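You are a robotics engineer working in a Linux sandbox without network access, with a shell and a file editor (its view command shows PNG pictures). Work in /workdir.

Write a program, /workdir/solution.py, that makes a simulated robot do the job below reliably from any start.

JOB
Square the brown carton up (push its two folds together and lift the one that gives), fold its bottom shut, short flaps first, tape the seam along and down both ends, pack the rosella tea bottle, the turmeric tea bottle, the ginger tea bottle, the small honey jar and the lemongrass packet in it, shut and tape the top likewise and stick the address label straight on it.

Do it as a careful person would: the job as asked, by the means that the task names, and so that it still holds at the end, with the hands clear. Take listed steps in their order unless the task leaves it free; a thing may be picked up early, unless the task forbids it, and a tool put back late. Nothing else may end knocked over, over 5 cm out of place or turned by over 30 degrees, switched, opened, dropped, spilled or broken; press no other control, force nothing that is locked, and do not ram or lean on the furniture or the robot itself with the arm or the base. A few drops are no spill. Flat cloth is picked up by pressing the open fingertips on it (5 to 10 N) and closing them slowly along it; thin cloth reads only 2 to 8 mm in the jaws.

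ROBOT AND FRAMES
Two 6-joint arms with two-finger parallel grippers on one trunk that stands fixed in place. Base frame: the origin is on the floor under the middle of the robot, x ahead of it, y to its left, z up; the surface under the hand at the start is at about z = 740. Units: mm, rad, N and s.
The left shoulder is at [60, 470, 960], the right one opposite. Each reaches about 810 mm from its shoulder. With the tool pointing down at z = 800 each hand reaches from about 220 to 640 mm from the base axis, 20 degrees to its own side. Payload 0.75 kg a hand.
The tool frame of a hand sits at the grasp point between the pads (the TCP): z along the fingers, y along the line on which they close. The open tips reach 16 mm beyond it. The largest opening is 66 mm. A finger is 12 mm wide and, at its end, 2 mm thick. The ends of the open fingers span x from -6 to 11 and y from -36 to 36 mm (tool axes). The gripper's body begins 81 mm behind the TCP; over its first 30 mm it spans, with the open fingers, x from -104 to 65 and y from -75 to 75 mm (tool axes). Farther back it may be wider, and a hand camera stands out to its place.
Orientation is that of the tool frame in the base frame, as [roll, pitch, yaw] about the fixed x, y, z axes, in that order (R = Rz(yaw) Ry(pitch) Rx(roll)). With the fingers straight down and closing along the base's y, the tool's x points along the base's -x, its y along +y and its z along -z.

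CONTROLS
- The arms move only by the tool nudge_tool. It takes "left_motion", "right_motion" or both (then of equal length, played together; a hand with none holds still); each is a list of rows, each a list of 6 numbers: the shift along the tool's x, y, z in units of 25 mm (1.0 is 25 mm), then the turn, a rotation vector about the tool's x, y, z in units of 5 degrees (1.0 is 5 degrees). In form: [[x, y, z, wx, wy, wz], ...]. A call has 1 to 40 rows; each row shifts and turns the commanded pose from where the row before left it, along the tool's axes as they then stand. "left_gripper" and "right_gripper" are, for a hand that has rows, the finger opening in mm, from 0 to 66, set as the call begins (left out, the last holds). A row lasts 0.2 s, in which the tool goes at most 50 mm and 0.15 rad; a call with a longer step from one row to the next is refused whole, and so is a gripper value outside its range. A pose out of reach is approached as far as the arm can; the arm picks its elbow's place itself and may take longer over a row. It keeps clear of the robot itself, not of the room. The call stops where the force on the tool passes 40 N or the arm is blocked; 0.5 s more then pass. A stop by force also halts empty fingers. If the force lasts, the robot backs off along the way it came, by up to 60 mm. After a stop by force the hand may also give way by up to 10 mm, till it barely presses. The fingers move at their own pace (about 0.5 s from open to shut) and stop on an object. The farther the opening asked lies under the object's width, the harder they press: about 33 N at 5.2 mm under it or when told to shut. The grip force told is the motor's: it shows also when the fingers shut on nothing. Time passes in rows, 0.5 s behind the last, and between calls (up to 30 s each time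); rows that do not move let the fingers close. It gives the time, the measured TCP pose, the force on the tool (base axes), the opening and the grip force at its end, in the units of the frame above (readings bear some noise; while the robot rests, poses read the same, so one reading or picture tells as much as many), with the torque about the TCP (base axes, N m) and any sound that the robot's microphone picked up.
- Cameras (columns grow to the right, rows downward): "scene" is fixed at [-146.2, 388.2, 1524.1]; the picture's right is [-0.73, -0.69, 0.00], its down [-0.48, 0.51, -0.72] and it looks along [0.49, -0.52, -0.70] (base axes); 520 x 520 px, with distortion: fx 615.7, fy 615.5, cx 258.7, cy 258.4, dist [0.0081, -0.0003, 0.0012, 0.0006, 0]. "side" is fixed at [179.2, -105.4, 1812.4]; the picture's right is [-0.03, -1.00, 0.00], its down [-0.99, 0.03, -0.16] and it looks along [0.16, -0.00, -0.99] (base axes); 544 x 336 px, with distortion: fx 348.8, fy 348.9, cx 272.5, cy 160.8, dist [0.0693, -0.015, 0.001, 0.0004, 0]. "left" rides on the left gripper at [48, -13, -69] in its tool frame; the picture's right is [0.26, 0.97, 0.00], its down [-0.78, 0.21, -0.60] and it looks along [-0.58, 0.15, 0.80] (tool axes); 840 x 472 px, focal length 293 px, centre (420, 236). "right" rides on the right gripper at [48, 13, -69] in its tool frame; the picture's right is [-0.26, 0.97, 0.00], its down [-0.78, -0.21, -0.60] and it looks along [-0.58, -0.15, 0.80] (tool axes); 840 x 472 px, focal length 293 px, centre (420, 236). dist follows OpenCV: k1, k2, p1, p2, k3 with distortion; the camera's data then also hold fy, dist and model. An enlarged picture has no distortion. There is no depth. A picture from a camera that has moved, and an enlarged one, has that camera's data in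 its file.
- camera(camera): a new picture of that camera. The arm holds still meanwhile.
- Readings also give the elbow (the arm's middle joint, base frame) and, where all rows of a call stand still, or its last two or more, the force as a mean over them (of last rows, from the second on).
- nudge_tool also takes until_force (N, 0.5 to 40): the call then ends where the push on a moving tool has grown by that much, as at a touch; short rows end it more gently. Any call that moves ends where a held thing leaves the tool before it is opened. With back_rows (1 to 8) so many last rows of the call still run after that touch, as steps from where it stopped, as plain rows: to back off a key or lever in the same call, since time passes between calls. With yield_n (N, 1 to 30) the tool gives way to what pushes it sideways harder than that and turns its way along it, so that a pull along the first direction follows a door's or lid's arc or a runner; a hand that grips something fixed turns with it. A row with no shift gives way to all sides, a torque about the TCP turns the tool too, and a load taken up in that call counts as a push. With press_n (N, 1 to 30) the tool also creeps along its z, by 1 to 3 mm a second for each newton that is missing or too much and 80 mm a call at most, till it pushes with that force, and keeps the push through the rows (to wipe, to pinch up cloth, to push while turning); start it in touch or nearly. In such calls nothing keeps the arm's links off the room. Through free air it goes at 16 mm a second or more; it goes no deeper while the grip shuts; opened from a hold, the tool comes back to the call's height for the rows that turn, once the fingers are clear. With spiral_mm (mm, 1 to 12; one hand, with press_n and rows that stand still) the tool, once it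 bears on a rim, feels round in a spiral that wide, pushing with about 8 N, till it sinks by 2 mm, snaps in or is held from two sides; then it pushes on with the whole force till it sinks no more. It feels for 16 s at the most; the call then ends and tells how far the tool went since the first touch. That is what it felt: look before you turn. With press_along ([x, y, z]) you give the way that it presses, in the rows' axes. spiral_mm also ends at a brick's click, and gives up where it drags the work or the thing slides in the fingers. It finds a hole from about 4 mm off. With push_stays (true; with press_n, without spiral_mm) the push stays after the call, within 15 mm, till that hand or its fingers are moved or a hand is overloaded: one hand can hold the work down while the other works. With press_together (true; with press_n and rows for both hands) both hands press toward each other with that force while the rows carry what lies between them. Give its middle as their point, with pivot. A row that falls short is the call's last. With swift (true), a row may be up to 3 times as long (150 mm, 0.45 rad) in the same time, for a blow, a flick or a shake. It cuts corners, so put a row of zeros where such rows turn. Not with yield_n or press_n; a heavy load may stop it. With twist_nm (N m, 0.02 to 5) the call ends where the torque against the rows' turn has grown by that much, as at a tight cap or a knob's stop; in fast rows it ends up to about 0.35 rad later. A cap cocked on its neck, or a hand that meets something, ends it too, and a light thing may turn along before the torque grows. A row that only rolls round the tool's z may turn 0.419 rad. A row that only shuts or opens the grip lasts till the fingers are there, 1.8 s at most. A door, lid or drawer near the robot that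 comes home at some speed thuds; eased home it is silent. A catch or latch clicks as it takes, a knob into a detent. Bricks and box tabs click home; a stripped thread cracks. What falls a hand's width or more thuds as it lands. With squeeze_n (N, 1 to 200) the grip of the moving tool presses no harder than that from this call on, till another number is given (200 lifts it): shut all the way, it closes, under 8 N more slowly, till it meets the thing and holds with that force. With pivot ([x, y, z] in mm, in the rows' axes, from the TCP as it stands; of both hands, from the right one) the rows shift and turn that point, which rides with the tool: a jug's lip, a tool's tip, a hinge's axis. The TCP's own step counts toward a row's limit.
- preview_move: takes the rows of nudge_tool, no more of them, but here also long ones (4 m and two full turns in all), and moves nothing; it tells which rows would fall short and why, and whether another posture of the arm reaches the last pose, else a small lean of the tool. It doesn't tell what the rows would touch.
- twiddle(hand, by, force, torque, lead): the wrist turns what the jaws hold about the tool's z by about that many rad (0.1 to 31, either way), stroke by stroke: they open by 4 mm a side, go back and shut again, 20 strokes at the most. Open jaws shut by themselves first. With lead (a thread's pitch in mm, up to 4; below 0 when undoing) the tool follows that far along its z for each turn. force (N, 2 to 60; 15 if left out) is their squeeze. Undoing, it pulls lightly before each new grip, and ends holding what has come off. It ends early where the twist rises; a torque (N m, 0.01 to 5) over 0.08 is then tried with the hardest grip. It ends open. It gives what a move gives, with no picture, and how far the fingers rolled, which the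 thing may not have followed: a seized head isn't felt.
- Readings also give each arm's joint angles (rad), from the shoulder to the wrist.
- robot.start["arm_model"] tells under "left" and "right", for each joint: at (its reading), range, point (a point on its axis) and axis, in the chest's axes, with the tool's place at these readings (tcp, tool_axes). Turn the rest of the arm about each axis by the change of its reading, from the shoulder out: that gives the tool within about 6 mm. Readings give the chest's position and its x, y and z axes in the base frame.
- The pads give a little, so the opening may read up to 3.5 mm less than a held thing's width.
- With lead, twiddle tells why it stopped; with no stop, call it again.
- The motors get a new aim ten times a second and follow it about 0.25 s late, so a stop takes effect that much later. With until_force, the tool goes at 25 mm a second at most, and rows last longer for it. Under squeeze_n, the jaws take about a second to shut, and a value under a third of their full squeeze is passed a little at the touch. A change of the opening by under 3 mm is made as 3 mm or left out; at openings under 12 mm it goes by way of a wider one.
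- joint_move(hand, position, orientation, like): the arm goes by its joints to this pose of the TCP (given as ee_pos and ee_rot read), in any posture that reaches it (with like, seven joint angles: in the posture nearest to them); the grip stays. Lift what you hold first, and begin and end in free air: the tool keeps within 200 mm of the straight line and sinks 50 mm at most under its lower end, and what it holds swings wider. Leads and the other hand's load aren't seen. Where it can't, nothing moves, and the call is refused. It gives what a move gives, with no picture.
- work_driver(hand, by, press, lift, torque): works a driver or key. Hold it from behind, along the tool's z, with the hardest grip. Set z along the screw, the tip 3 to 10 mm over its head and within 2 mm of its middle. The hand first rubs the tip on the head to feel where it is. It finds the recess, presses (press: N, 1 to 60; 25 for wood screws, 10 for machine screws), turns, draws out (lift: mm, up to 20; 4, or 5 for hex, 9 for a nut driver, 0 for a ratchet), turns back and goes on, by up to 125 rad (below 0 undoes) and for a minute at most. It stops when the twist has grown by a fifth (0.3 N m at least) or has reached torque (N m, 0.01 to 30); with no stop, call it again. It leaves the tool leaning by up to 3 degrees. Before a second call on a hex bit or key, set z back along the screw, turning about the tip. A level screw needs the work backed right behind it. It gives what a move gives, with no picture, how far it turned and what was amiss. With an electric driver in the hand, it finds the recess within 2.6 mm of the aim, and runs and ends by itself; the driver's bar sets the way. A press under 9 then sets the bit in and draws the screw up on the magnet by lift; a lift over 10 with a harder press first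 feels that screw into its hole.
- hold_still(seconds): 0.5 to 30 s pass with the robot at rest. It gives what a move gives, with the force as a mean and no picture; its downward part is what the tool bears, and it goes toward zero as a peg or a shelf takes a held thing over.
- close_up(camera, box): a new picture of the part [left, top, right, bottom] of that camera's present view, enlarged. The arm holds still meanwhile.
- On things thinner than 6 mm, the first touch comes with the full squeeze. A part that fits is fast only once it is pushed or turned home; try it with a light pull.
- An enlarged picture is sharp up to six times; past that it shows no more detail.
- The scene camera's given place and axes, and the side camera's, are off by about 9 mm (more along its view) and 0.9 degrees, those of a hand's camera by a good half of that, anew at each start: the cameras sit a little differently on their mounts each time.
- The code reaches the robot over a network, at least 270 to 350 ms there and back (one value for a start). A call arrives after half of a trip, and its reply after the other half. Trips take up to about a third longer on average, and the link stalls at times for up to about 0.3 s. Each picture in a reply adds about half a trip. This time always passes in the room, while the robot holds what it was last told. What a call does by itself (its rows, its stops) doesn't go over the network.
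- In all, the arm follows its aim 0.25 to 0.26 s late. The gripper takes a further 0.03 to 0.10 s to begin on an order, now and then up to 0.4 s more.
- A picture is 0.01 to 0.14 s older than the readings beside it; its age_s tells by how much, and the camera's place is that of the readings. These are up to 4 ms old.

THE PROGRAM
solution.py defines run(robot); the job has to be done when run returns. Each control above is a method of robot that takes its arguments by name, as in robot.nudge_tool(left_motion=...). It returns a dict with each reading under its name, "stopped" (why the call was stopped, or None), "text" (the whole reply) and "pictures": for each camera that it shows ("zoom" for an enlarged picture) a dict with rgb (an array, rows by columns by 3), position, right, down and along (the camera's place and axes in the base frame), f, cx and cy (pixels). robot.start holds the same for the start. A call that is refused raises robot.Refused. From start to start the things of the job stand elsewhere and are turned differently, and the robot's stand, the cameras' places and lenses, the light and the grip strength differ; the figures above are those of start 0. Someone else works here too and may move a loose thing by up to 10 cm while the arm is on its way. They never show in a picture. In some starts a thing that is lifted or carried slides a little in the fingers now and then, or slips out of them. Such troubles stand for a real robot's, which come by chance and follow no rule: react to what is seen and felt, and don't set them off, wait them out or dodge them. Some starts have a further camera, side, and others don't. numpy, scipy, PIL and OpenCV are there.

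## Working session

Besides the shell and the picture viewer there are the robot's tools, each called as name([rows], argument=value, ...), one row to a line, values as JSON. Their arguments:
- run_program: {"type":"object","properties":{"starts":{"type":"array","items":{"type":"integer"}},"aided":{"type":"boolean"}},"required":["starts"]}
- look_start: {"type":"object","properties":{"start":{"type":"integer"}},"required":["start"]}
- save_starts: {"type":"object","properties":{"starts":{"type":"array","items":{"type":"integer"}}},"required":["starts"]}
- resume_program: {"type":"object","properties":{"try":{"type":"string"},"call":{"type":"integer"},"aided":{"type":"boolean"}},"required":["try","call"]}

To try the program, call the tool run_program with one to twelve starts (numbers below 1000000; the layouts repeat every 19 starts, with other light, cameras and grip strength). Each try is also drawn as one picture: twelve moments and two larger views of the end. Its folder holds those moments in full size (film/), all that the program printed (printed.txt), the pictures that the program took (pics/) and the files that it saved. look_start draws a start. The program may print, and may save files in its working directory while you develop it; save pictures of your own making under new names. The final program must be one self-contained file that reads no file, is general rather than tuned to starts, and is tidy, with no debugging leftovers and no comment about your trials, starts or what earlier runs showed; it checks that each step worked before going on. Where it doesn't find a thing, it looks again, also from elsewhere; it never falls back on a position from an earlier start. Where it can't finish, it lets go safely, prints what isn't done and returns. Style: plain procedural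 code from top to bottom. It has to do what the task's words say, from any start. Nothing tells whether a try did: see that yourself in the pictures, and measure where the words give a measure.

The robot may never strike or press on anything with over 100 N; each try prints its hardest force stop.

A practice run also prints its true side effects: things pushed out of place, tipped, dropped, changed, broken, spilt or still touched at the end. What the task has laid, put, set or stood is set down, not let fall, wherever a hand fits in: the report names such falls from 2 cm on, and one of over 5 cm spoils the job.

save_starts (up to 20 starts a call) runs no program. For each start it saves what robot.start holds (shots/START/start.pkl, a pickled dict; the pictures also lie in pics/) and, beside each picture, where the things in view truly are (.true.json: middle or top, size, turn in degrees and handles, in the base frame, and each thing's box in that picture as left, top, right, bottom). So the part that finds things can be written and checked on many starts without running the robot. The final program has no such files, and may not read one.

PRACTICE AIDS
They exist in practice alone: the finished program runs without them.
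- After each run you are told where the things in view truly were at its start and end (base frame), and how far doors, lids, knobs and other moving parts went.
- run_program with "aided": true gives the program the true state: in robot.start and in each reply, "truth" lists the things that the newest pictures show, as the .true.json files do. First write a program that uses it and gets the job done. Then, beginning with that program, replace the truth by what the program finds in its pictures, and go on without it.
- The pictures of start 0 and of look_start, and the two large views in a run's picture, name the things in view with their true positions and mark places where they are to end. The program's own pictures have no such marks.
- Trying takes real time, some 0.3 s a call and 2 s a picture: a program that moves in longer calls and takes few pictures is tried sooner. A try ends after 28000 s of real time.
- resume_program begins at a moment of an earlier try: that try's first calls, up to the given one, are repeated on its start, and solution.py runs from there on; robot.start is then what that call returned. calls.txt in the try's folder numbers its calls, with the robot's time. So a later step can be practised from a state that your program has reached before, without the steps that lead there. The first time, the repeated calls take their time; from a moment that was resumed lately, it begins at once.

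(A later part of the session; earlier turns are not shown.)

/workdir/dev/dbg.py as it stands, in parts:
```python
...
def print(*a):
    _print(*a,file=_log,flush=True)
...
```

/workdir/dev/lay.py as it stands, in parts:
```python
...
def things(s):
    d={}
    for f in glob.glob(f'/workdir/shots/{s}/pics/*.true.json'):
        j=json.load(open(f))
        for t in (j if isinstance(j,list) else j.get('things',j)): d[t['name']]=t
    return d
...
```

```bash
cd /workdir/dev; for f in fl.py e26.py gun.py e29.py tn.py pk.py lb.py; do echo "#### $f"; cat $f; done
```

```text
#### fl.py
def BOX(rim=947):
    """frame at the middle of the rim, y along the seam"""
    t=truth('brown carton'); th=rad(ang('left wall') or ang('right wall') or 90)
    R=Rz(rad(t['yaw']+90)); c=np.array(t['centre'])+R@[76,-75*math.cos(th),0]
    return pose([c[0],c[1],rim],R)
def edge_on(out,lean,side):
    """hand leaning toward out (its closing axis in that plane), the camera toward side"""
    return axes(-Z*math.cos(lean)-np.asarray(out)*math.sin(lean),side)
def flap_tip(B,out,half,drop,phi,r,R,clear=0,along=0):
    out=np.asarray(out,float)
    d=Z*math.cos(phi)-out*math.sin(phi); n=out*math.cos(phi)+Z*math.sin(phi)
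    p=out*half-Z*drop+r*d+(2+clear)*n+along*np.cross(Z,out)
    return B@pose(p-R@[2,0,15],R),-B[:3,:3]@n
def shorts(B,top=127,r=52,F=4):
    R={'left':edge_on(Y,rad(22),-X),'right':edge_on(-Y,rad(14),-X)}
    def go(phis,F,clear=0,up=0,**k):
        P={h:[flap_tip(B,s*Y,111.5,3.5,rad(p),r,R[h],clear) for p in phis] for h,s in HANDS}
        move(**{h:[shifted(p[0],[0,0,up]) for p in P[h]] for h in P},push={h:P[h][-1][1]*F for h in P},**k); st(f's{phis[-1]}'); cs()
    travel(**{h:shifted(flap_tip(B,s*Y,111.5,3.5,0,r,R[h],30)[0],[0,0,50]) for h,s in HANDS},grip=0)
    go([0],0,25)
    go([0],0,4,step=8)
    go([10,20],F/2,step=6); go([30,45],F,step=6); look('z2',B[:3,3]); go([60,75,90],F,step=6); go([105,115,top],F,step=6)
    look('z3',B[:3,3])
    go([115,100,90,80],0,step=8)
    move(**{h:shifted(G['aim'][h],B[:3,:3]@[0,s*30,0]+[0,s*25,90]) for h,s in HANDS}); look('z4',B[:3,3])
def facing(hand,p,lean,turn=0):
    d=np.asarray(p)-SHOULDER[hand]
    return down(math.atan2(d[1],d[0])+turn,lean)
def longs(B,r=52,F=4):
    R={h:B[:3,:3].T@facing(h,B[:3,3],rad(40)) for h,s in HANDS}
    def go(phis,F,clear=0,**k):
        P={h:[flap_tip(B,s*X,76.8,0,rad(p),r,R[h],clear) for p in phis] for h,s in HANDS}
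        move(**{h:[p[0] for p in P[h]] for h in P},push={h:P[h][-1][1]*F for h in P},**k); st(f'l{phis[-1]}'); cs()
    travel(**{h:shifted(flap_tip(B,s*X,76.8,0,0,r,R[h],35)[0],[0,0,55]) for h,s in HANDS},grip=0)
    go([0],0,30)
    go([0],0,4,step=8)
    go([10,20],F*.7,step=6); go([30,45],F,step=6); look('z5',B[:3,3]); go([60,75],F,step=6); go([90],F+2,step=6)
    look('z6',B[:3,3])
    go([75,60,45],0,step=8)
    move(**{h:shifted(G['aim'][h],B[:3,:3]@[s*30,0,50]) for h,s in HANDS}); look('z7',B[:3,3])
def straddle(B,y=20,F=16):
    R=facing('left',B[:3,3],rad(40))
    def T(z): return pose(at(B,[0,y,z])-R@[4,0,16],R)
    mv('left',T(65),grip=66,rest=2)
    for z,f in ((40,2),(20,F/2),(4,F*.8),(2,F)):
        mv('left',T(z),push=[0,0,-f],step=5); st(f'hold{z}',['left']); cs()
    look('z8',B[:3,3])
#### e26.py
def run(robot):
    resume(robot); B=BOX()
    def go(ws,F,**k):
        P={h:[flap_tip(B,s*Y,111.5,3.5,rad(p),r,Ry(rad(14 if s>0 else -8))@edge_on(s*Y,rad(l),s*X),0,8) for p,r,l in ws] for h,s in HANDS}
        move(**{h:[p[0] for p in P[h]] for h in P},push={h:P[h][-1][1]*F for h in P},step=6,**k); st(f's{ws[-1]}'); cs()
    def release():
        go([(110,52,15),(95,52,15)],0); go([(80,52,15),(60,52,15)],0)
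    mv('left',shifted(G['aim']['left'],[0,60,10])); swing('left',shifted(flap_tip(B,Y,111.5,3.5,rad(60),52,Ry(rad(8))@edge_on(Y,rad(15),X))[0],[0,30,45]))
    go([(60,52,15)],0)
    go([(90,52,15),(110,52,15),(130,50,12)],4)
    call('hold_still',seconds=25); st(); cs('held')
    release()
    go([(90,52,15),(110,52,15),(130,48,10),(145,44,4)],5); look('z1',B[:3,3])
    go([(130,48,10)],2); release()
    go([(90,52,15),(110,52,15),(130,48,10),(145,44,4),(160,40,0)],6)
    go([(170,40,-1)],8); look('z2',B[:3,3])
    go([(145,44,4),(130,48,10)],2); release()
    move(**{h:shifted(G['aim'][h],B[:3,:3]@[0,s*30,0]+[0,s*40,60]) for h,s in HANDS}); look('z4',B[:3,3])
#### gun.py
NOSE=np.array([153.5,-17,-29.]); ROLLER=np.array([141.5,-50.5,0])
def gunK():
    """true gun frame (x handle->nose, y away from travel) from truth + closing axis"""
    g=truth('tape gun'); y=-tool('right')[:3,1]
    h=at(G['frame'],g['handles'][0]); x=np.array(g['centre'])-h; x=unit(x-(x@y)*y)
    return pose(g['centre'],np.column_stack([x,y,np.cross(x,y)]))
def inhand(tag=''):
    if not truth('tape gun'): return print(tag,'gun unseen')
    D=inv(gunK())@tool('right'); print(tag,'tcp in gun',D[:3,3],'beta %.1f'%deg(math.atan2(-D[2,2],D[0,2])),'roller',at(gunK(),ROLLER)); return D
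def pick_gun(beta=50,gx=-64,home=(400,-450)):
    travel(right=pose([380,-470,950],down(0)),grip=66); snap('tmp','right')
    g=truth('tape gun'); yaw=rad(g['yaw'])
    K=pose(g['centre'],Rz(yaw)); R=down(yaw+math.pi); p=at(K,[gx,-17,-4])
    swing('right',pose(p+[0,0,70],R)); mv('right',pose(p,R),step=10); st('at',['right'])
    rel('right',[0,0,0],grip=0,rest=4); st('grip',['right'])
    nose=at(K,NOSE); ax=K[:3,1]
    def T(a,turn=0,up=0):
        q=nose+rotv(ax,rad(a))@(p-nose); q[:2]=p[:2]+(np.array(home)-p[:2])*min(1,a/62)
        return pose(q+[0,0,up],Rz(turn)@rotv(ax,rad(max(0,a-90+beta)))@R)
    for A in ((10,20,30,90-beta),(50,62)):
        mv('right',[T(a) for a in A],step=12); snap('tmp','right'); st(A[-1],['right']); inhand()
    G['load']['right']=(4.5,Ry(rad(beta))@[0,0,85])
    turn=(rad(240)-yaw)%(2*math.pi)
    if joints('right')[5]*SIGN6>0: turn-=2*math.pi
    mv('right',[T(64,0,30)]+[T(64+26*k/8,turn*k/8,30+8*k) for k in range(1,9)],step=20); snap('tmp','right'); st('up',['right']); G['D']=inhand()
    zoom('zg',at(tool('right'),[50,0,50]),200); snap('g1','right')
SIGN6=-1
def gun_at(B,y,z,psi,x=0):
    K=B@pose([x,y,z],Rx(-rad(psi))@np.column_stack([-Z,-Y,-X]))@pose(-ROLLER)
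    return K@G['D']
SEEN=set()
def rs(B,tag):
    snap('tmp','right'); s=f"{tag} F={(B[:3,:3].T@force('right')).round()} g={gap('right'):.0f}"
    if truth('tape gun'):
        K=inv(B)@gunK(); s+=f" roller={at(K,ROLLER)} psi={deg(math.atan2(-K[1,0],-K[2,0])):.0f} side={deg(math.asin(K[0,0])):.1f}"
    s+=f" e={B[:3,:3].T@(at(tool('right'),G['point']['right'])-at(G['aim']['right'],G['point']['right']))}"
    now=G['now']
    for k in now:
        if not k.startswith(("left","right","chest")) and k not in("text","time_s","truth","pictures") and now[k]: s+=f" <{k}: {str(now[k])[:150]}>"
    print(s)
    for n,t in truth().items():
        if 'tape' in n and 'gun' not in n: print('   ',t)
def roll(B,ws,F=(0,0),tag='',**k):
    mv('right',[gun_at(B,*w) for w in ws],push=B[:3,:3]@[0,F[0],F[1]],**{'step':6,**k}); rs(B,f'{ws[-1]}')
def regauge():
    snap('tmp','right'); D=inhand()
    if D is not None and np.linalg.norm(D[:3,3]-G['D'][:3,3])<30: G['D']=D
    G['point']['right']=at(inv(G['D']),ROLLER)
def side_hold(B,y=-10,F=12):
    R=B[:3,:3]@down(rad(200),rad(40))
    def T(z): return pose(at(B,[52,y,z])-R@[4,0,16],R)
    rel('left',[0,0,0],rest=2); rel('left',[0,20,35],step=10); snap('tmp','side'); cs('left off')
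    mv('left',T(30),grip=0); mv('left',T(2),step=5); mv('left',T(2),push=[0,0,-F],rest=3); st('side',['left'])
def roller(B): return at(inv(B)@tool('right'),G['point']['right'])
def both(B,ws,F,hold=14,**k):
    f=B[:3,:3]@[0,F[0],F[1]]
    move(right=[gun_at(B,*w) for w in ws],left=G['aim']['left'],push={'right':f,'left':[-0.7*f[0],-0.7*f[1],-hold]},**{'step':6,**k}); rs(B,f'{ws[-1]} fk={roller(B)}')
def seam(B,N=6):
    both(B,[(-135,-58,-5),(-125,-58,-5)],(0,0),step=4)
    both(B,[(-125,-58,-5)],(N,0),rest=3); wall=roller(B)[1]
    both(B,[(-125,-4,-5)],(N,0),step=5)
    both(B,[(-121,8,-4)],(N,-1),step=2)
    for y,z in((-114,11),(-107,13),(-100,15),(-95,18)):
        both(B,[(y,z,-2)],(4.5,-4),step=2)
        if roller(B)[1]>wall+24: break
    y=roller(B)[1]
    both(B,[(y+5,13,0)],(0.5,-8),step=8)
    both(B,[(-50,13,0)],(0.5,-8))
    side_hold(B)
    both(B,[(10,13,0)],(0.5,-8)); top=roller(B)[2]
    both(B,[(50,13,25),(90,13,52)],(0.5,-7),turn=0.05)
    for y in (112,120,126,132):
        both(B,[(y,13,52)],(0,-7),step=3)
        if roller(B)[2]<top-5: break
    both(B,[(126,-2,52)],(-2,-4),step=2)
    both(B,[(125,-12,52)],(-N,0),step=3)
    both(B,[(125,-60,52)],(-N,0),step=5)
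    both(B,[(125,-60,44)],(-N,0),turn=0.03)
    both(B,[(127,-60,36)],(-5,0),turn=0.03)
    both(B,[(150,-60,36)],(0,0))
def inspect(B,n=''):
    mv('right',[gun_at(B,150,60,25),gun_at(B,-60,80,0,-150)],step=25)
    rel('left',[0,0,0],rest=2); rel('left',[0,30,40],step=10)
    snap('tmp','side'); cs('free')
    snap('i1'+n,'right')
    zoom('i2'+n,at(B,[0,0,0]),140,'side'); travel(left=pose([330,480,950],down(rad(0)))); zoom('i3'+n,at(B,[0,0,-30]),160)
def put_gun(K,beta=50,gx=-64):
    yaw=math.atan2(K[1,0],K[0,0]); R=down(yaw+math.pi); p=at(K,[gx,-17,-4]); nose=at(K,NOSE); ax=K[:3,1]
    def T(a,up=0): return pose(nose+rotv(ax,rad(a))@(p-nose)+[0,0,up],rotv(ax,rad(max(0,a-90+beta)))@R)
    a,b=joints('right'),ik('right',T(50,40))
    mv('right',[fk('right',a+(b-a)*k/30)[0] for k in range(1,31)]); st('over',['right'])
    mv('right',[T(40,20),T(40,0)],step=8); G['load']['right']=(2,np.zeros(3)); st('nose',['right'])
    mv('right',[T(a) for a in (30,20,10,3)],step=10); G['load']['right']=None; mv('right',T(0),step=3); st('flat',['right'])
    rel('right',[0,0,0],grip=60,rest=3); rel('right',[0,0,110]); snap('tmp','right'); print(truth('tape gun'))
    G['point']['right']=np.zeros(3)
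def peek(name,hand,P,eye,heading=None):
    """hand camera at eye looking at P"""
    best=None; C=np.array([48,-13 if hand=='left' else 13,-69.]); A=unit([-0.58,0.15 if hand=='left' else -0.15,0.8]); A=unit(A+[-0.15,0,-0.1])
    d=unit(np.asarray(P,float)-eye)
    for a in range(0,360,15):
        R=rotv(d,rad(a))@Rot.align_vectors([d],[A])[0].as_matrix(); T=pose(np.asarray(eye)-R@C,R); q=ik(hand,T)
        if q is not None and within(q,0.1):
            c=np.abs(q-joints(hand)).sum()+3*abs(q[3])
            if best is None or c<best[0]: best=c,T
    travel(**{hand:best[1]}); return snap(name,hand)
#### e29.py
def run(robot):
    resume(robot); B=pose([335.4,-126,947],Rz(rad(57.9))); N=6
    both(B,[(137,-6,54),(137,-17,54)],(0,0),step=4)
    both(B,[(128,-17,54)],(0,0),step=3)
    both(B,[(128,-15,56)],(-N,0),rest=2)
    both(B,[(128,-50,56)],(-N,0),step=5)
    both(B,[(128,-50,44)],(-N,0),turn=0.03)
    both(B,[(128,-50,36)],(-5,0),turn=0.03)
    both(B,[(150,-50,36)],(0,0))
    mv('right',[gun_at(B,150,60,25),gun_at(B,-60,80,0,-220)],step=25); st()
    rel('left',[0,0,0],rest=2); rel('left',[0,30,60],step=10)
    travel(left=pose([330,480,950],down(rad(0))))
    put_gun(G['frame']@pose([372,-471,769],Rz(rad(10))))
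    zoom('i3',at(B,[0,60,-30]),130); cs()
#### tn.py
def roll_hand(C,phi,back=0):
    """right hand with both open tips on the -x wall; C frame on the axis (x along it)"""
    phi=-phi-rad(30)
    R=Rx(phi)@Ry(rad(12)*math.cos(phi))@axes(X,Z)
    return C@pose(np.array([-78.5-back,0,0])-R@[2,0,15],R)
def pivot_hand(C,back=0):
    R=down(rad(205),rad(52))
    return C@pose(np.array([78.5+back,0,10])-R@[2,0,15],R)
def turnover(B,W,d=92,F=8):
    C=shifted(B,[0,0,-d]); f=B[:3,0]*F
    def go(ws,back=0,f=np.zeros(3),**k):
        move(left=[pivot_hand(c,back) for c,p in ws],right=[roll_hand(c,p,back) for c,p in ws],push={'left':-f,'right':f},**k); st(f'{deg(ws[-1][1]):.0f}'); 
    swing('right',shifted(roll_hand(C,0,18),[0,0,120]),True)
    travel(left=shifted(pivot_hand(C,40),[0,0,100]),grip=0)
    go([(C,0)],12,grip={'right':66}); go([(C,0)],1,step=8); go([(C,0)],0,f,rest=4); look('z1',B[:3,3])
    U=pose([*W[:2,3],925],W[:3,:3]); f=W[:3,0]*F
    go([(shifted(C,[0,0,30]),0),(U,0)],0,f,step=12); look('z2',B[:3,3])
    for a in (0,60,120):
        go([(U,rad(a+10*k)) for k in range(1,7)],0,f,turn=0.08); look(f'z3_{a:03d}',B[:3,3])
    E=pose([*W[:2,3],740+d+1],W[:3,:3])
    go([(shifted(E,[0,0,15]),math.pi)],0,f,step=15); go([(E,math.pi)],0,f,step=5); look('z4',B[:3,3])
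    go([(E,math.pi)],0,rest=3); go([(E,math.pi)],20,step=8); go([(shifted(E,[0,0,180]),math.pi)],35); look('z5',B[:3,3])
#### pk.py
def TOP(rim=878):
    t=truth('inside'); yaw=(t['yaw']-90+90)%180-90
    if yaw<0: yaw+=180
    return pose([t['top'][0],t['top'][1],rim],Rz(rad(yaw)))
def spread(B,peak=72,r=55,F=4):
    R={'left':Rx(-rad(30))@edge_on(X,rad(24),Y),'right':Rx(-rad(0))@edge_on(-X,rad(10),Y)}
    def P(h,s,phi,clear=0,up=0):
        out=s*X; d=Z*math.cos(phi)+out*math.sin(phi); n=-out*math.cos(phi)+Z*math.sin(phi)
        p=out*76.8+r*d+(2+clear)*n+Z*up+Y*10; side=-np.sign(R[h][:,1]@out)
        return B@pose(p-R[h]@[2,side*33,15],R[h]),-B[:3,:3]@n
    def go(phis,F,clear=0,up=0,**k):
        Q={h:[P(h,s,rad(p),clear,up) for p in phis] for h,s in HANDS}
        move(**{h:[q[0] for q in Q[h]] for h in Q},push={h:Q[h][-1][1]*F for h in Q},**k); st(f'o{phis[-1]}'); cs()
    swing('right',P('right',-1,0,25,50)[0]); travel(left=P('left',1,0,25,50)[0],grip=66)
    go([0],0,25,grip=66); look('s1',B[:3,3])
    go([0],0,7,step=8); go([10,20],F*.7,step=6); go([30,45],F,step=6); go([60,peak],F,step=6); look('s2',B[:3,3])
    go([55,35],0,step=8); go([20],0,10,60); look('s3',B[:3,3])
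def grasp(hand,n,off,z,R,w,sq=20):
    for k in range(3):
        snap('tmp','side'); p=np.array(good(n)['centre'])+off
        T=pose([p[0],p[1],z],R)
        travel(**{hand:shifted(T,[0,0,70])},grip=min(66,w+26))
        o=settle(hand,shifted(T,[0,0,22]),1.5,(1,1,0)); snap('tmp',hand)
        if np.linalg.norm((np.array(good(n)['centre'])+off-p)[:2])<4: break
        mv(hand,shifted(T,[0,0,70]))
    mv(hand,shifted(T,o),step=8)
    rel(hand,[0,0,0],grip=0,rest=6,squeeze_n=sq); st('grip',[hand]); return T
GOODS={'small honey jar':(50,64),'lemongrass packet':(45,60),'rosella tea bottle':(39,111),'turmeric tea bottle':(39,111),'ginger tea bottle':(39,111)}
def good(n):
    t=truth(n); print('   ',n,t and (t['centre'],t['yaw'],t['tilt'])); return t
def stage(n,S=(275,50)):
    w,h=GOODS[n]; snap('tmp','side'); t=good(n); p=t['centre']; d=np.array(p)-SHOULDER['left']; hd=math.atan2(d[1],d[0]); hs=rad(-60)
    if 'packet' in n:
        hd=hd+(rad(t['yaw'])-hd+math.pi/2)%math.pi-math.pi/2; hs=rad(67-180)
    z=740+h-(4 if h<100 else 6)
    grasp('left',n,0,z,down(hd),w)
    rel('left',[0,0,125],step=15)
    T=pose([*S,z],down(hs)); travel(left=pose([*S,G['aim']['left'][2,3]],down(hs)))
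    mv('left',shifted(T,[0,0,12]),step=15); mv('left',shifted(T,[0,0,-2]),step=4); st('set',['left'])
    rel('left',[0,0,0],grip=min(66,w+20),rest=4); mv('left',shifted(T,[0,0,900-z]))
    travel(left=pose([330,330,950],down(rad(-30))))
def pack(n,spot,heading,lean):
    w,h=GOODS[n]; snap('tmp','side'); t=good(n); p=t['centre']; d=np.array(p)-SHOULDER['right']; hd=math.atan2(d[1],d[0]); off=np.zeros(3)
    if 'packet' in n: hd=hd+(rad(t['yaw'])-hd+math.pi/2)%math.pi-math.pi/2; off=Rz(hd)@[24,0,0]
    z=740+h+(1 if h<100 else -3); lean=rad(lean)
    travel(right=pose([310,-20,1010],down(hd,rad(22))))
    p=grasp('right',n,off,z,down(hd,lean),w)[:3,3]; z=tool('right')[2,3]
    up=953+h+8
    mv('right',[pose([p[0],p[1],900],down(hd,lean)),pose([p[0]-10,p[1]-25,up],down(hd,rad(20)))],step=15); snap('tmp','side'); good(n); B=TOP()
    R=B[:3,:3]@down(rad(heading),lean); T=pose(np.r_[at(B,[*spot,0])[:2],z+(7 if abs(spot[1])>30 else 4)],R)
    travel(right=shifted(T,[0,0,up-z-7])); o=settle('right',shifted(T,[0,0,150]),1.5,(1,1,0)); T=shifted(T,o)
    mv('right',shifted(T,[0,0,30]),step=12); st('in',['right']); look('p_'+n[:4],B[:3,3])
    mv('right',shifted(T,[0,0,-1]),step=4); st('set',['right']); good(n)
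    rel('right',[0,0,0],grip=min(66,gap('right')+11),rest=4); mv('right',shifted(T,[0,0,1000-z]),step=15); snap('tmp','side'); t=good(n); cs(); print('   in box',at(inv(TOP()),t['centre']))
#### lb.py
def flat_hand(p,heading,inc,side=1):
    """closing axis upright, fingertips' end at p"""
    h=np.array([math.cos(heading),math.sin(heading),0]); R=axes(h*math.cos(inc)-Z*math.sin(inc),side*np.cross(Z,h))
    return pose(np.asarray(p)-R@[2,0,15],R)
def lab(tag=''):
    t=truth('address label'); print(tag,'label',t and {k:t[k] for k in t if k not in('name','box','size')},G['now'].get('heard'))
def take_label(inc=20,deep=14):
    snap('tmp','side'); t=truth('address label'); hd=rad(t['yaw']+90); h=np.array([math.cos(hd),math.sin(hd),0]); p=np.array(t['centre'])+h*(deep-57)
    T=flat_hand(p,hd,rad(inc))
    swing('left',shifted(T,-30*h+[0,0,130])); mv('left',shifted(T,-30*h),grip=24,step=15); o=settle('left',shifted(T,-25*h),1.0); T=shifted(T,o)
    mv('left',T,step=4); st('at',['left']); snap('a1l','left')
    rel('left',[0,0,0],grip=0,rest=5,squeeze_n=200); st('grip',['left']); snap('a2','left'); lab()
    for d in ((-5,8),(-15,25),(-35,55),(-60,90)):
        mv('left',shifted(T,d[0]*h+[0,0,d[1]]),step=4); st(d,['left']); snap(f'a3_{d[1]:02d}','left'); lab()
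    zoom('a4',at(tool('left'),[0,0,40]),130); zoom('a5',at(tool('left'),[0,0,40]),110,'side')
def lay_label(B,top,x=-35,deep=14):
    hd=math.atan2(-B[1,1],-B[0,1]); L=114-deep-0.5
    def T(h,back=0,inc=22): return flat_hand(at(B,[x,-57+math.sqrt(L*L-min(h,62)**2)+back,top+h]),hd,rad(inc))
    def seen(tag):
        st(tag); t=truth('address label'); print('   ',at(inv(B),t['centre']),round(t['yaw']-deg(hd)+90,1),t['tilt'],t['foot_top_z'],{k:t[k] for k in t if k not in('name','box','size','centre','yaw','tilt','foot_top_z')})
    rel('left',[-20,-20,T(100)[2,3]-G['aim']['left'][2,3]],step=12); travel(left=T(100)); o=settle('left',T(78),1.0); seen('over'); zoom('b0',at(B,[x,0,20]),130,'side')
    for h in (60,45,30,18,10):
        mv('left',shifted(T(h),o),step=4); seen(h)
    zoom('b1',at(B,[x,0,20]),130,'side')
    R=B[:3,:3]@down(rad(90),rad(25))
    def P(y,z): return pose(at(B,[x,y,top+z])-R@[4,0,16],R)
    travel(right=P(-45,50),grip=44)
    def press(y,F=8):
        mv('right',P(y,12),step=10); mv('right',P(y,1),step=4); mv('right',P(y,0),push=[0,0,-F],rest=3); seen(f'press {y}')
    press(-38); mv('right',P(-38,12),step=6); press(0); zoom('b2',at(B,[x,0,20]),130,'side')
    rel('left',[0,0,0],grip=12,rest=3); seen('open')
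    for b in (10,20,35,60): mv('left',shifted(T(12,b),o),step=3); seen(f'back {b}')
    rel('left',[-20,60,70]); zoom('b3',at(B,[x,0,20]),130,'side')
    mv('right',P(0,12),step=6); press(38); mv('right',P(38,12),step=6); rel('right',[0,-150,60]); travel(left=pose([330,480,950],down(0))); seen('end')
    zoom('b4',at(B,[x,0,20]),130,'side'); zoom('b5',at(B,[x,0,0]),110)
```

View /workdir/start0/pics/000_scene.png

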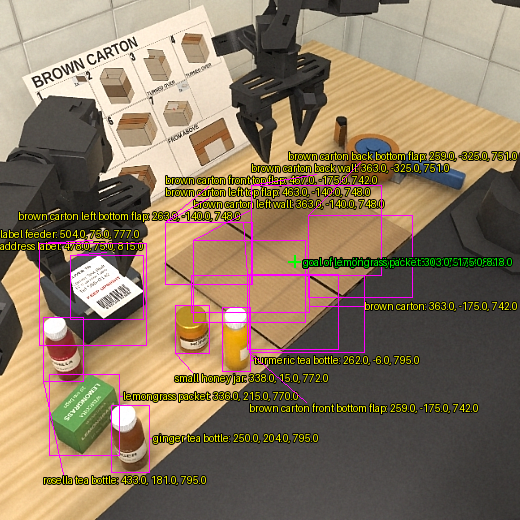

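```bash
cd /workdir/dev; cat lay.py dry.py mkres.py mont.py log rv.py; cat /tmp/t.py; ls ../runs | tail -12; ls ../runs/033_start14 | head -100 | tr '\n' ' '; ls ../shots/0 ../shots/0/pics
```

```text
import json,glob,numpy as np,cv2
from lib import *
from vis0 import *
def things(s):
    d={}
    for f in glob.glob(f'/workdir/shots/{s}/pics/*.true.json'):
        j=json.load(open(f))
        for t in (j if isinstance(j,list) else j.get('things',j)): d[t['name']]=t
    return d
if __name__=='__main__':
  ims=[]
  k=0.33
  for s in range(19):
    d=things(s)
    p=load(f'/workdir/shots/{s}/pics/000_side')
    # top-down, x up, y left
    T=pose([0,0,740],Rz(rad(-90)))
    im=rect(p,T,(-420,760),(100,860),k,0).copy()
    def px(P): return (int((-P[1]+420)*k),int((860-P[0])*k))
    def box(c,yaw,x0,x1,y0,y1,col):
        C=pose(c,Rz(rad(yaw))); cv2.polylines(im,[np.array([px(at(C,[x,y,0])) for x,y in((x0,y0),(x1,y0),(x1,y1),(x0,y1))])],True,col,1)
    for n,t in d.items():
        if n=='brown carton': box(t['centre'],t['yaw'],-110,260,-140,140,(255,255,0))
        elif 'carton' in n or 'size' not in t or 'centre' not in t: continue
        else: box(t['centre'],t['yaw'],-t['size'][0]/2,t['size'][0]/2,-t['size'][1]/2,t['size'][1]/2,(0,255,255) if 'gun' in n or 'label' in n else (255,0,255))
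    cv2.putText(im,str(s),(3,14),0,.55,(255,0,0),2)
    ims.append(im)
  ims.append(ims[0]*0)
  cv2.imwrite('/tmp/a.png',np.vstack([np.hstack(ims[i:i+4]) for i in range(0,20,4)])[:,:,::-1])
#!/usr/bin/env python3
"""dry.py [run start call | start]: kinematic dry run of ../solution.py with frozen truth"""
import sys,pickle,glob,os,numpy as np,json,runpy
sys.path.insert(0,'/workdir/dev')
from lib import *
a=list(map(int,sys.argv[1:]))
class R:
    class Refused(Exception): pass
    def __init__(s):
        st=a[1] if len(a)==3 else a[0]
        try: s0=pickle.load(open(f'/workdir/shots/{st}/start.pkl','rb'))
        except FileNotFoundError: s0=pickle.load(open(f'/workdir/shots/{st%19}/start.pkl','rb'))
        s.pics=s0['pictures']; s.now={k:v for k,v in s0.items() if k!='pictures'}; s.truth={}
        from lay import things
        s.truth=things(st%19); s.truth.setdefault('blue tape gun',{'name':'blue tape gun','centre':[372.,-471,769],'yaw':10.,'tilt':0,'handles':[[283.,-504,769]]}); s.start=dict(s0,truth=list(s.truth.values()))
        if len(a)==3:
            d=glob.glob(f'/workdir/runs/{a[0]:03d}_start{a[1]}')[0]; REC=pickle.load(open(d+'/rec.pkl','rb'))
            i=a[2]-1-(len(open(d+'/calls.txt').read().strip().splitlines())-len(REC))
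            for r in REC[:i+1]:
                if 'left_ee_pos' in r['reply']: s.now=dict(r['reply'])
                s.truth.update({t['name']:t for t in r['reply'].get('truth',[])})
            s.start=dict(s.now,truth=list(s.truth.values()))
        s.T={h:pose(s.now[h+'_ee_pos'],Rot.from_euler('xyz',s.now[h+'_ee_rot']).as_matrix()) for h in SHOULDER}
        if len(a)==3: s.T=dict(REC[i]['G']['cmd'])
        s.q={h:np.delete(np.array(s.now[h+'_joint angles']),2) for h in SHOULDER}; s.n=0
    def reply(s,dt):
        s.n+=1; r=s.now=dict(s.now,stopped=None,truth=list(s.truth.values())); r['time_s']+=dt
        for h in SHOULDER:
            r[h+'_ee_pos']=list(s.T[h][:3,3]); r[h+'_ee_rot']=list(Rot.from_matrix(s.T[h][:3,:3]).as_euler('xyz')); r[h+'_joint angles']=list(np.insert(s.q[h],2,0))
        return r
    def nudge_tool(s,**k):
        for h in SHOULDER:
            for row in k.get(h+'_motion',[]):
                n=len(k[h+'_motion']); row=np.array(row)
                if np.linalg.norm(row[:3])>2 or np.linalg.norm(row[3:])*rad(5)>0.15: print('DRY: row too long',row)
                s.T[h]=s.T[h]@pose(row[:3]*25,Rot.from_rotvec(row[3:]*rad(5)).as_matrix())
                q=follow(h,[s.T[h]],s.q[h],0)
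                if q is None: print('DRY: unreachable',h,s.T[h][:3,3].round())
                else: s.q[h]=q[0]
            if h+'_gripper' in k:
                s.now[h+'_finger_gap']=k[h+'_gripper']; s.held=getattr(s,'held',{}); s.held.pop(h,None)
                for nm,t in s.truth.items():
                    if k[h+'_gripper']==0 and any(w in nm for w in('bottle','jar','packet')) and np.linalg.norm(np.array(t['centre'][:2])-s.T[h][:2,3])<35:
                        s.held[h]=(nm,inv(s.T[h])@pose(t['centre'],Rz(rad(t['yaw'])))); s.now[h+'_finger_gap']=t['size'][1]-1
            if h in getattr(s,'held',{}):
                nm,D=s.held[h]; M=s.T[h]@D; s.truth[nm]=dict(s.truth[nm],centre=list(M[:3,3]),yaw=deg(math.atan2(M[1,0],M[0,0])))
        return s.reply(1+0.2*n)
    def joint_move(s,hand,position,orientation,like):
        s.T[hand]=pose(position,Rot.from_euler('xyz',orientation).as_matrix()); s.q[hand]=np.delete(like,2); return s.reply(3)
    def hold_still(s,seconds): return s.reply(seconds)
    def camera(s,camera): return {'pictures':{camera:s.pics[camera]},'truth':list(s.truth.values())}
    def close_up(s,camera,box): return {'pictures':{'zoom':s.pics[camera]},'truth':list(s.truth.values())}
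os.makedirs('/tmp/dry',exist_ok=True); r=R(); os.chdir('/tmp/dry')
m=runpy.run_path('/workdir/solution.py'); m['run'](r)
L=open('log.txt').read().splitlines(); print('dry: calls',r.n,'time %.0f'%r.now['time_s'],'| last:',L[-1][:500] if L else '')
#!/usr/bin/env python3
"""mkres.py run start call -> res.py holding the program's state after that call of that try"""
import sys,pickle,base64,glob
run,start,n=map(int,sys.argv[1:4])
d=glob.glob(f'/workdir/runs/{run:03d}_start{start}*')[0]
R=pickle.load(open(d+'/rec.pkl','rb'))
total=len(open(d+'/calls.txt').read().strip().splitlines())
i=n-1-(total-len(R))
print(d,'calls',total,'rec',len(R),'index',i,R[i]['name'])
assert i>=0
now=next((r['reply'] for r in R[i::-1] if 'left_ee_pos' in r['reply']),None)
open('/workdir/dev/res.py','w').write(f'''
def resume(robot):
    import base64
    g,now=pickle.loads(base64.b64decode({base64.b64encode(pickle.dumps((R[i]['G'],now)))!r}))
    G.update(g); G["robot"]=robot; G["last"]=robot.start; G["now"]=robot.start if "left_ee_pos" in robot.start else now
''')
#!/usr/bin/env python3
"""mont.py [-c cols] [-w width] [-r run] names... -> /tmp/a.png ; name[:l,t,r,b]"""
import sys,glob,cv2,numpy as np,argparse,os
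ap=argparse.ArgumentParser(); ap.add_argument('-c',type=int,default=3); ap.add_argument('-w',type=int,default=500); ap.add_argument('-r',default=None); ap.add_argument('-s',default=None); ap.add_argument('-o',default='/tmp/a.png'); ap.add_argument('n',nargs='*')
a=ap.parse_args()
runs=sorted(glob.glob('/workdir/runs/*'),key=lambda p:int(os.path.basename(p).split('_')[0]))
num=lambda r:int(os.path.basename(r).split('_')[0])
n0=num(runs[-1]) if a.r is None else int(a.r)
ds=[r for r in runs if num(r)==n0 and (a.s is None or r.endswith('start'+a.s))]; d=ds
ims=[]
for n in a.n or ['*']:
    n,_,box=n.partition(':')
    for f in sorted(glob.glob(n) if n.startswith('/') else sum((glob.glob(f'{d}/{n}.png') for d in ds),[])):
        if f.endswith('film.png') and n=='*': continue
        im=cv2.imread(f)
        if box:
            l,t,r,b=map(int,box.split(',')); im=im[t:b,l:r]
        im=cv2.resize(im,(a.w,round(im.shape[0]*a.w/im.shape[1])),interpolation=cv2.INTER_AREA if im.shape[1]>a.w else cv2.INTER_CUBIC)
        cv2.putText(im,(f.split('start')[-1].split('/')[0]+' ' if len(ds)>1 else '')+os.path.basename(f)[:-4],(4,18),0,.6,(255,255,0),2); ims.append(im)
rows=[]
for i in range(0,len(ims),a.c):
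    r=ims[i:i+a.c]; h=max(x.shape[0] for x in r)
    r=[np.pad(x,((0,h-x.shape[0]),(0,0),(0,0))) for x in r]+[np.zeros((h,a.w,3),np.uint8)]*(min(a.c,len(ims))-len(r))
    rows.append(np.hstack(r))
cv2.imwrite(a.o,np.vstack(rows)); print(d,len(ims))
#!/bin/sh
# log [run|-] [start]
r=$1; [ -z "$r" -o "$r" = - ] && r=$(ls /workdir/runs | sort -n | tail -1 | cut -d_ -f1)
for d in /workdir/runs/$(printf %03d $(expr $r + 0))_start${2:-*}; do echo "## $d"; cat $d/log.txt | sed 's/  */ /g; s/\[ /[/g; s/ \]/]/g'; done
#!/usr/bin/env python3
"""rv.py run start i0 i1 thing : replay recorded replies"""
import pickle,numpy as np,sys,glob
run,start,i0,i1=map(int,sys.argv[1:5]); names=sys.argv[5:]
d=glob.glob(f'/workdir/runs/{run:03d}_start{start}')[0]
R=pickle.load(open(d+'/rec.pkl','rb')); off=len(open(d+'/calls.txt').read().strip().splitlines())-len(R)+1
np.set_printoptions(precision=0,suppress=True)
for i,r in enumerate(R):
    p=r['reply']
    if 'time_s' in p and i0<=p['time_s']<=i1:
        s=f"{i+off} {p['time_s']:.0f}"
        for h in('left','right'):
            if h+'_motion' in r['args'] or r['args'].get('hand')==h: s+=f" {h[0]}{np.array(p[h+'_ee_pos'])} F{np.array(p[h+'_contact_force'])} g{p[h+'_finger_gap']:.0f}"
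        for n in names:
            t=[t for t in p.get('truth',[]) if t['name'].endswith(n) or (n in t['name'] and 'carton' not in t['name'])]
            if t: s+=f" {n}{np.array(t[0]['centre'])} {t[0].get('yaw')}/{t[0].get('tilt')}"
        print(s,p.get('heard') or '',(p.get('stopped') or '')[:60])
exec(open('/workdir/dev/off.py').read()); exec(open('/workdir/dev/cals.py').read().replace('    for h in SHOULDER: G["aim"][h]=tool(h)',''))
def lab(c): c=np.log(np.asarray(c,float)+4); return np.stack([c[...,1],c[...,1]-c[...,0],c[...,2]-c[...,1]],-1)
grid=np.stack(np.meshgrid(np.arange(280,700,12.),np.arange(-500,330,12.),[740.]),-1).reshape(-1,3)
def sample(v,P):
    u=project(v,P); H,W=v['rgb'].shape[:2]; ok=(u[:,0]>1)&(u[:,0]<W-2)&(u[:,1]>1)&(u[:,1]<H-2)&(at(inv(v['T']),P)[:,2]>30)
    c=v['rgb'][u[ok,1].round().astype(int),u[ok,0].round().astype(int)]; return c[c.max(1)>70]
for s in (19,14,10,5):
    cached(s%19); vs=tourviews(f'/workdir/runs/033_start{s}'); t=things(s%19); wood={}
    for c in('left','right','scene','side'):
        m=[np.median(lab(x),0) for x in (sample(v,grid) for v in vs if v['camera']==c) if len(x)>200]; wood[c]=np.median(m,0); print(s,c,wood[c],np.std(m,0))
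    d=np.array([[a,b,0] for a in(-6,0,6) for b in(-6,0,6)],float); F=G['frame']
    C=t.get('brown carton')
    spots={'cap':np.array(t['rosella tea bottle']['centre'])+[0,0,56],'lid':np.array(t['small honey jar']['centre'])+[0,0,32],'packet':np.array(t['lemongrass packet']['centre'])+[0,0,30],'label':np.array(t['address label']['centre'])+[10,30,0],'card':at(pose(C['centre'],Rz(rad(C['yaw']))),[120,0,10])}
    if s==14: K=pose([372,-471,769],Rz(rad(10))); spots.update(hub=at(K,[50,8,29]),roll=at(K,[36,52,25]),handle=at(K,[-90,-17,12]))
    for n,P in spots.items():
        m=np.array([np.median(lab(x),0)-wood[v['camera']] for v in vs for x in [sample(v,at(F,P+d))] if len(x)>6])
        print('   ',n,len(m),*np.percentile(m,[15,50,85],axis=0))
053_start14
054_start14
055_start14
056_start14
057_start14
058_start14
059_start14
060_start14
061_start14
062_start14
063_start14
064_start14
calls.txt film film.png l00.json l00.png l01.json l01.png l02.json l02.png l03.json l03.png l04.json l04.png l05.json l05.png l06.json l06.png l07.json l07.png l08.json l08.png l09.json l09.png l10.json l10.png l11.json l11.png l12.json l12.png l13.json l13.png l14.json l14.png l15.json l15.png l16.json l16.png l17.json l17.png l18.json l18.png log.txt pics printed.txt r00.json r00.png r01.json r01.png r02.json r02.png r03.json r03.png r04.json r04.png r05.json r05.png r06.json r06.png r07.json r07.png r08.json r08.png r09.json r09.png r10.json r10.png r11.json r11.png r12.json r12.png r13.json r13.png r14.json r14.png r15.json r15.png r16.json r16.png r17.json r17.png r18.json r18.png rec.pkl scene00.json scene00.png scene05.json scene05.png scene09.json scene09.png scene15.json scene15.png side00.json side00.png side05.json side05.png side09.json side09.png side15.json side15.png solution.py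 ../shots/0:
pics
start.pkl

../shots/0/pics:
000_left.json
000_left.png
000_left.true.json
000_right.json
000_right.png
000_right.true.json
000_scene.json
000_scene.png
000_scene.true.json
000_side.json
000_side.png
000_side.true.json
```

```bash
cd /workdir/dev; python3 lay.py && echo ok; python3 - <<'E'
import sys; sys.path.insert(0,'/workdir/dev')
from lay import things
for s in range(19):
    d=things(s); o=[]
    for k,n in (('C','brown carton'),('F','label feeder'),('ro','rosella tea bottle'),('tu','turmeric tea bottle'),('gi','ginger tea bottle'),('J','small honey jar'),('P','lemongrass packet')):
        t=d.get(n)
        o.append(f"{k}({t['centre'][0]:.0f},{t['centre'][1]:.0f}"+(f",{t['yaw']:.0f})" if k in 'CFP' else ')') if t else k+'-')
    g=[t for n,t in d.items() if 'gun' in n]
    print(s,*o,'G',g and (g[0]['centre'][:2],g[0]['yaw']))
print([n for n in things(14)])
E
```

```text
ok
0 C(363,-175,-90) F(504,75,-90) ro(433,181) tu(262,-6) gi(250,204) J(338,15) P(336,215,102) G []
1 C- F(604,125,-90) ro(373,212) tu(348,60) gi(414,282) J(532,16) P(429,115,114) G []
2 C(413,-225,-90) F- ro(325,134) tu(366,-50) gi(323,33) J(443,-49) P(414,103,-32) G []
3 C(349,-175,-75) F- ro(310,1) tu(402,162) gi(344,283) J(407,50) P(466,251,174) G []
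4 C(307,-240,-79) F(533,-21,-122) ro(242,-38) tu(342,-54) gi(240,22) J(380,49) P(361,185,-157) G []
5 C(303,-240,-93) F(470,-15,-108) ro(306,74) tu(214,20) gi(246,174) J(311,-2) P(370,187,152) G []
6 C(363,-175,-90) F- ro(500,-28) tu(288,209) gi(360,232) J(352,-26) P(356,114,95) G []
7 C(435,-127,-52) F(636,141,-107) ro(343,58) tu(323,186) gi(353,306) J(450,105) P(451,286,-63) G []
8 C(390,-200,-82) F(484,21,-98) ro(256,172) tu(232,18) gi(348,131) J(332,15) P(525,151,-73) G []
9 C(353,-207,-97) F(508,36,-85) ro(502,-72) tu(300,29) gi(291,120) J(371,-45) P(453,163,-138) G []
10 C(462,-215,-56) F(615,83,-88) ro(312,-19) tu(407,-37) gi(385,72) J(492,216) P(443,141,-179) G []
11 C- F- ro(283,-103) tu(421,-24) gi(297,210) J(354,57) P(422,155,-35) G []
12 C(363,-114,-78) F- ro(412,148) tu(575,13) gi(276,135) J(363,49) P(314,230,60) G []
13 C(526,-246,-121) F(581,91,-66) ro(434,206) tu(452,20) gi(348,103) J(415,-47) P(330,238,-62) G []
14 C(363,-75,-90) F- ro(421,278) tu(247,180) gi(251,255) J(316,140) P(334,259,87) G []
15 C(330,-158,-72) F- ro(213,267) tu(267,160) gi(346,287) J(223,55) P(336,165,77) G []
16 C(379,-233,-87) F- ro(364,205) tu(313,37) gi(467,120) J(272,233) P(268,146,6) G []
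17 C(336,-263,-84) F(534,17,-78) ro(276,-86) tu(338,-82) gi(443,211) J(336,137) P(389,43,-93) G ([468.0, -600.0], 31.0)
18 C(477,-272,-73) F- ro(288,-73) tu(270,60) gi(342,184) J(399,-2) P(426,113,-149) G []
['brown carton', 'rosella tea bottle', 'brown carton inside', 'turmeric tea bottle', 'ginger tea bottle', 'small honey jar', 'lemongrass packet', 'address label', 'brown carton left wall', 'brown carton left bottom flap', 'brown carton front bottom flap', 'brown carton left top flap', 'brown carton front top flap', 'brown carton back wall', 'brown carton back bottom flap', 'brown carton back top flap']
```

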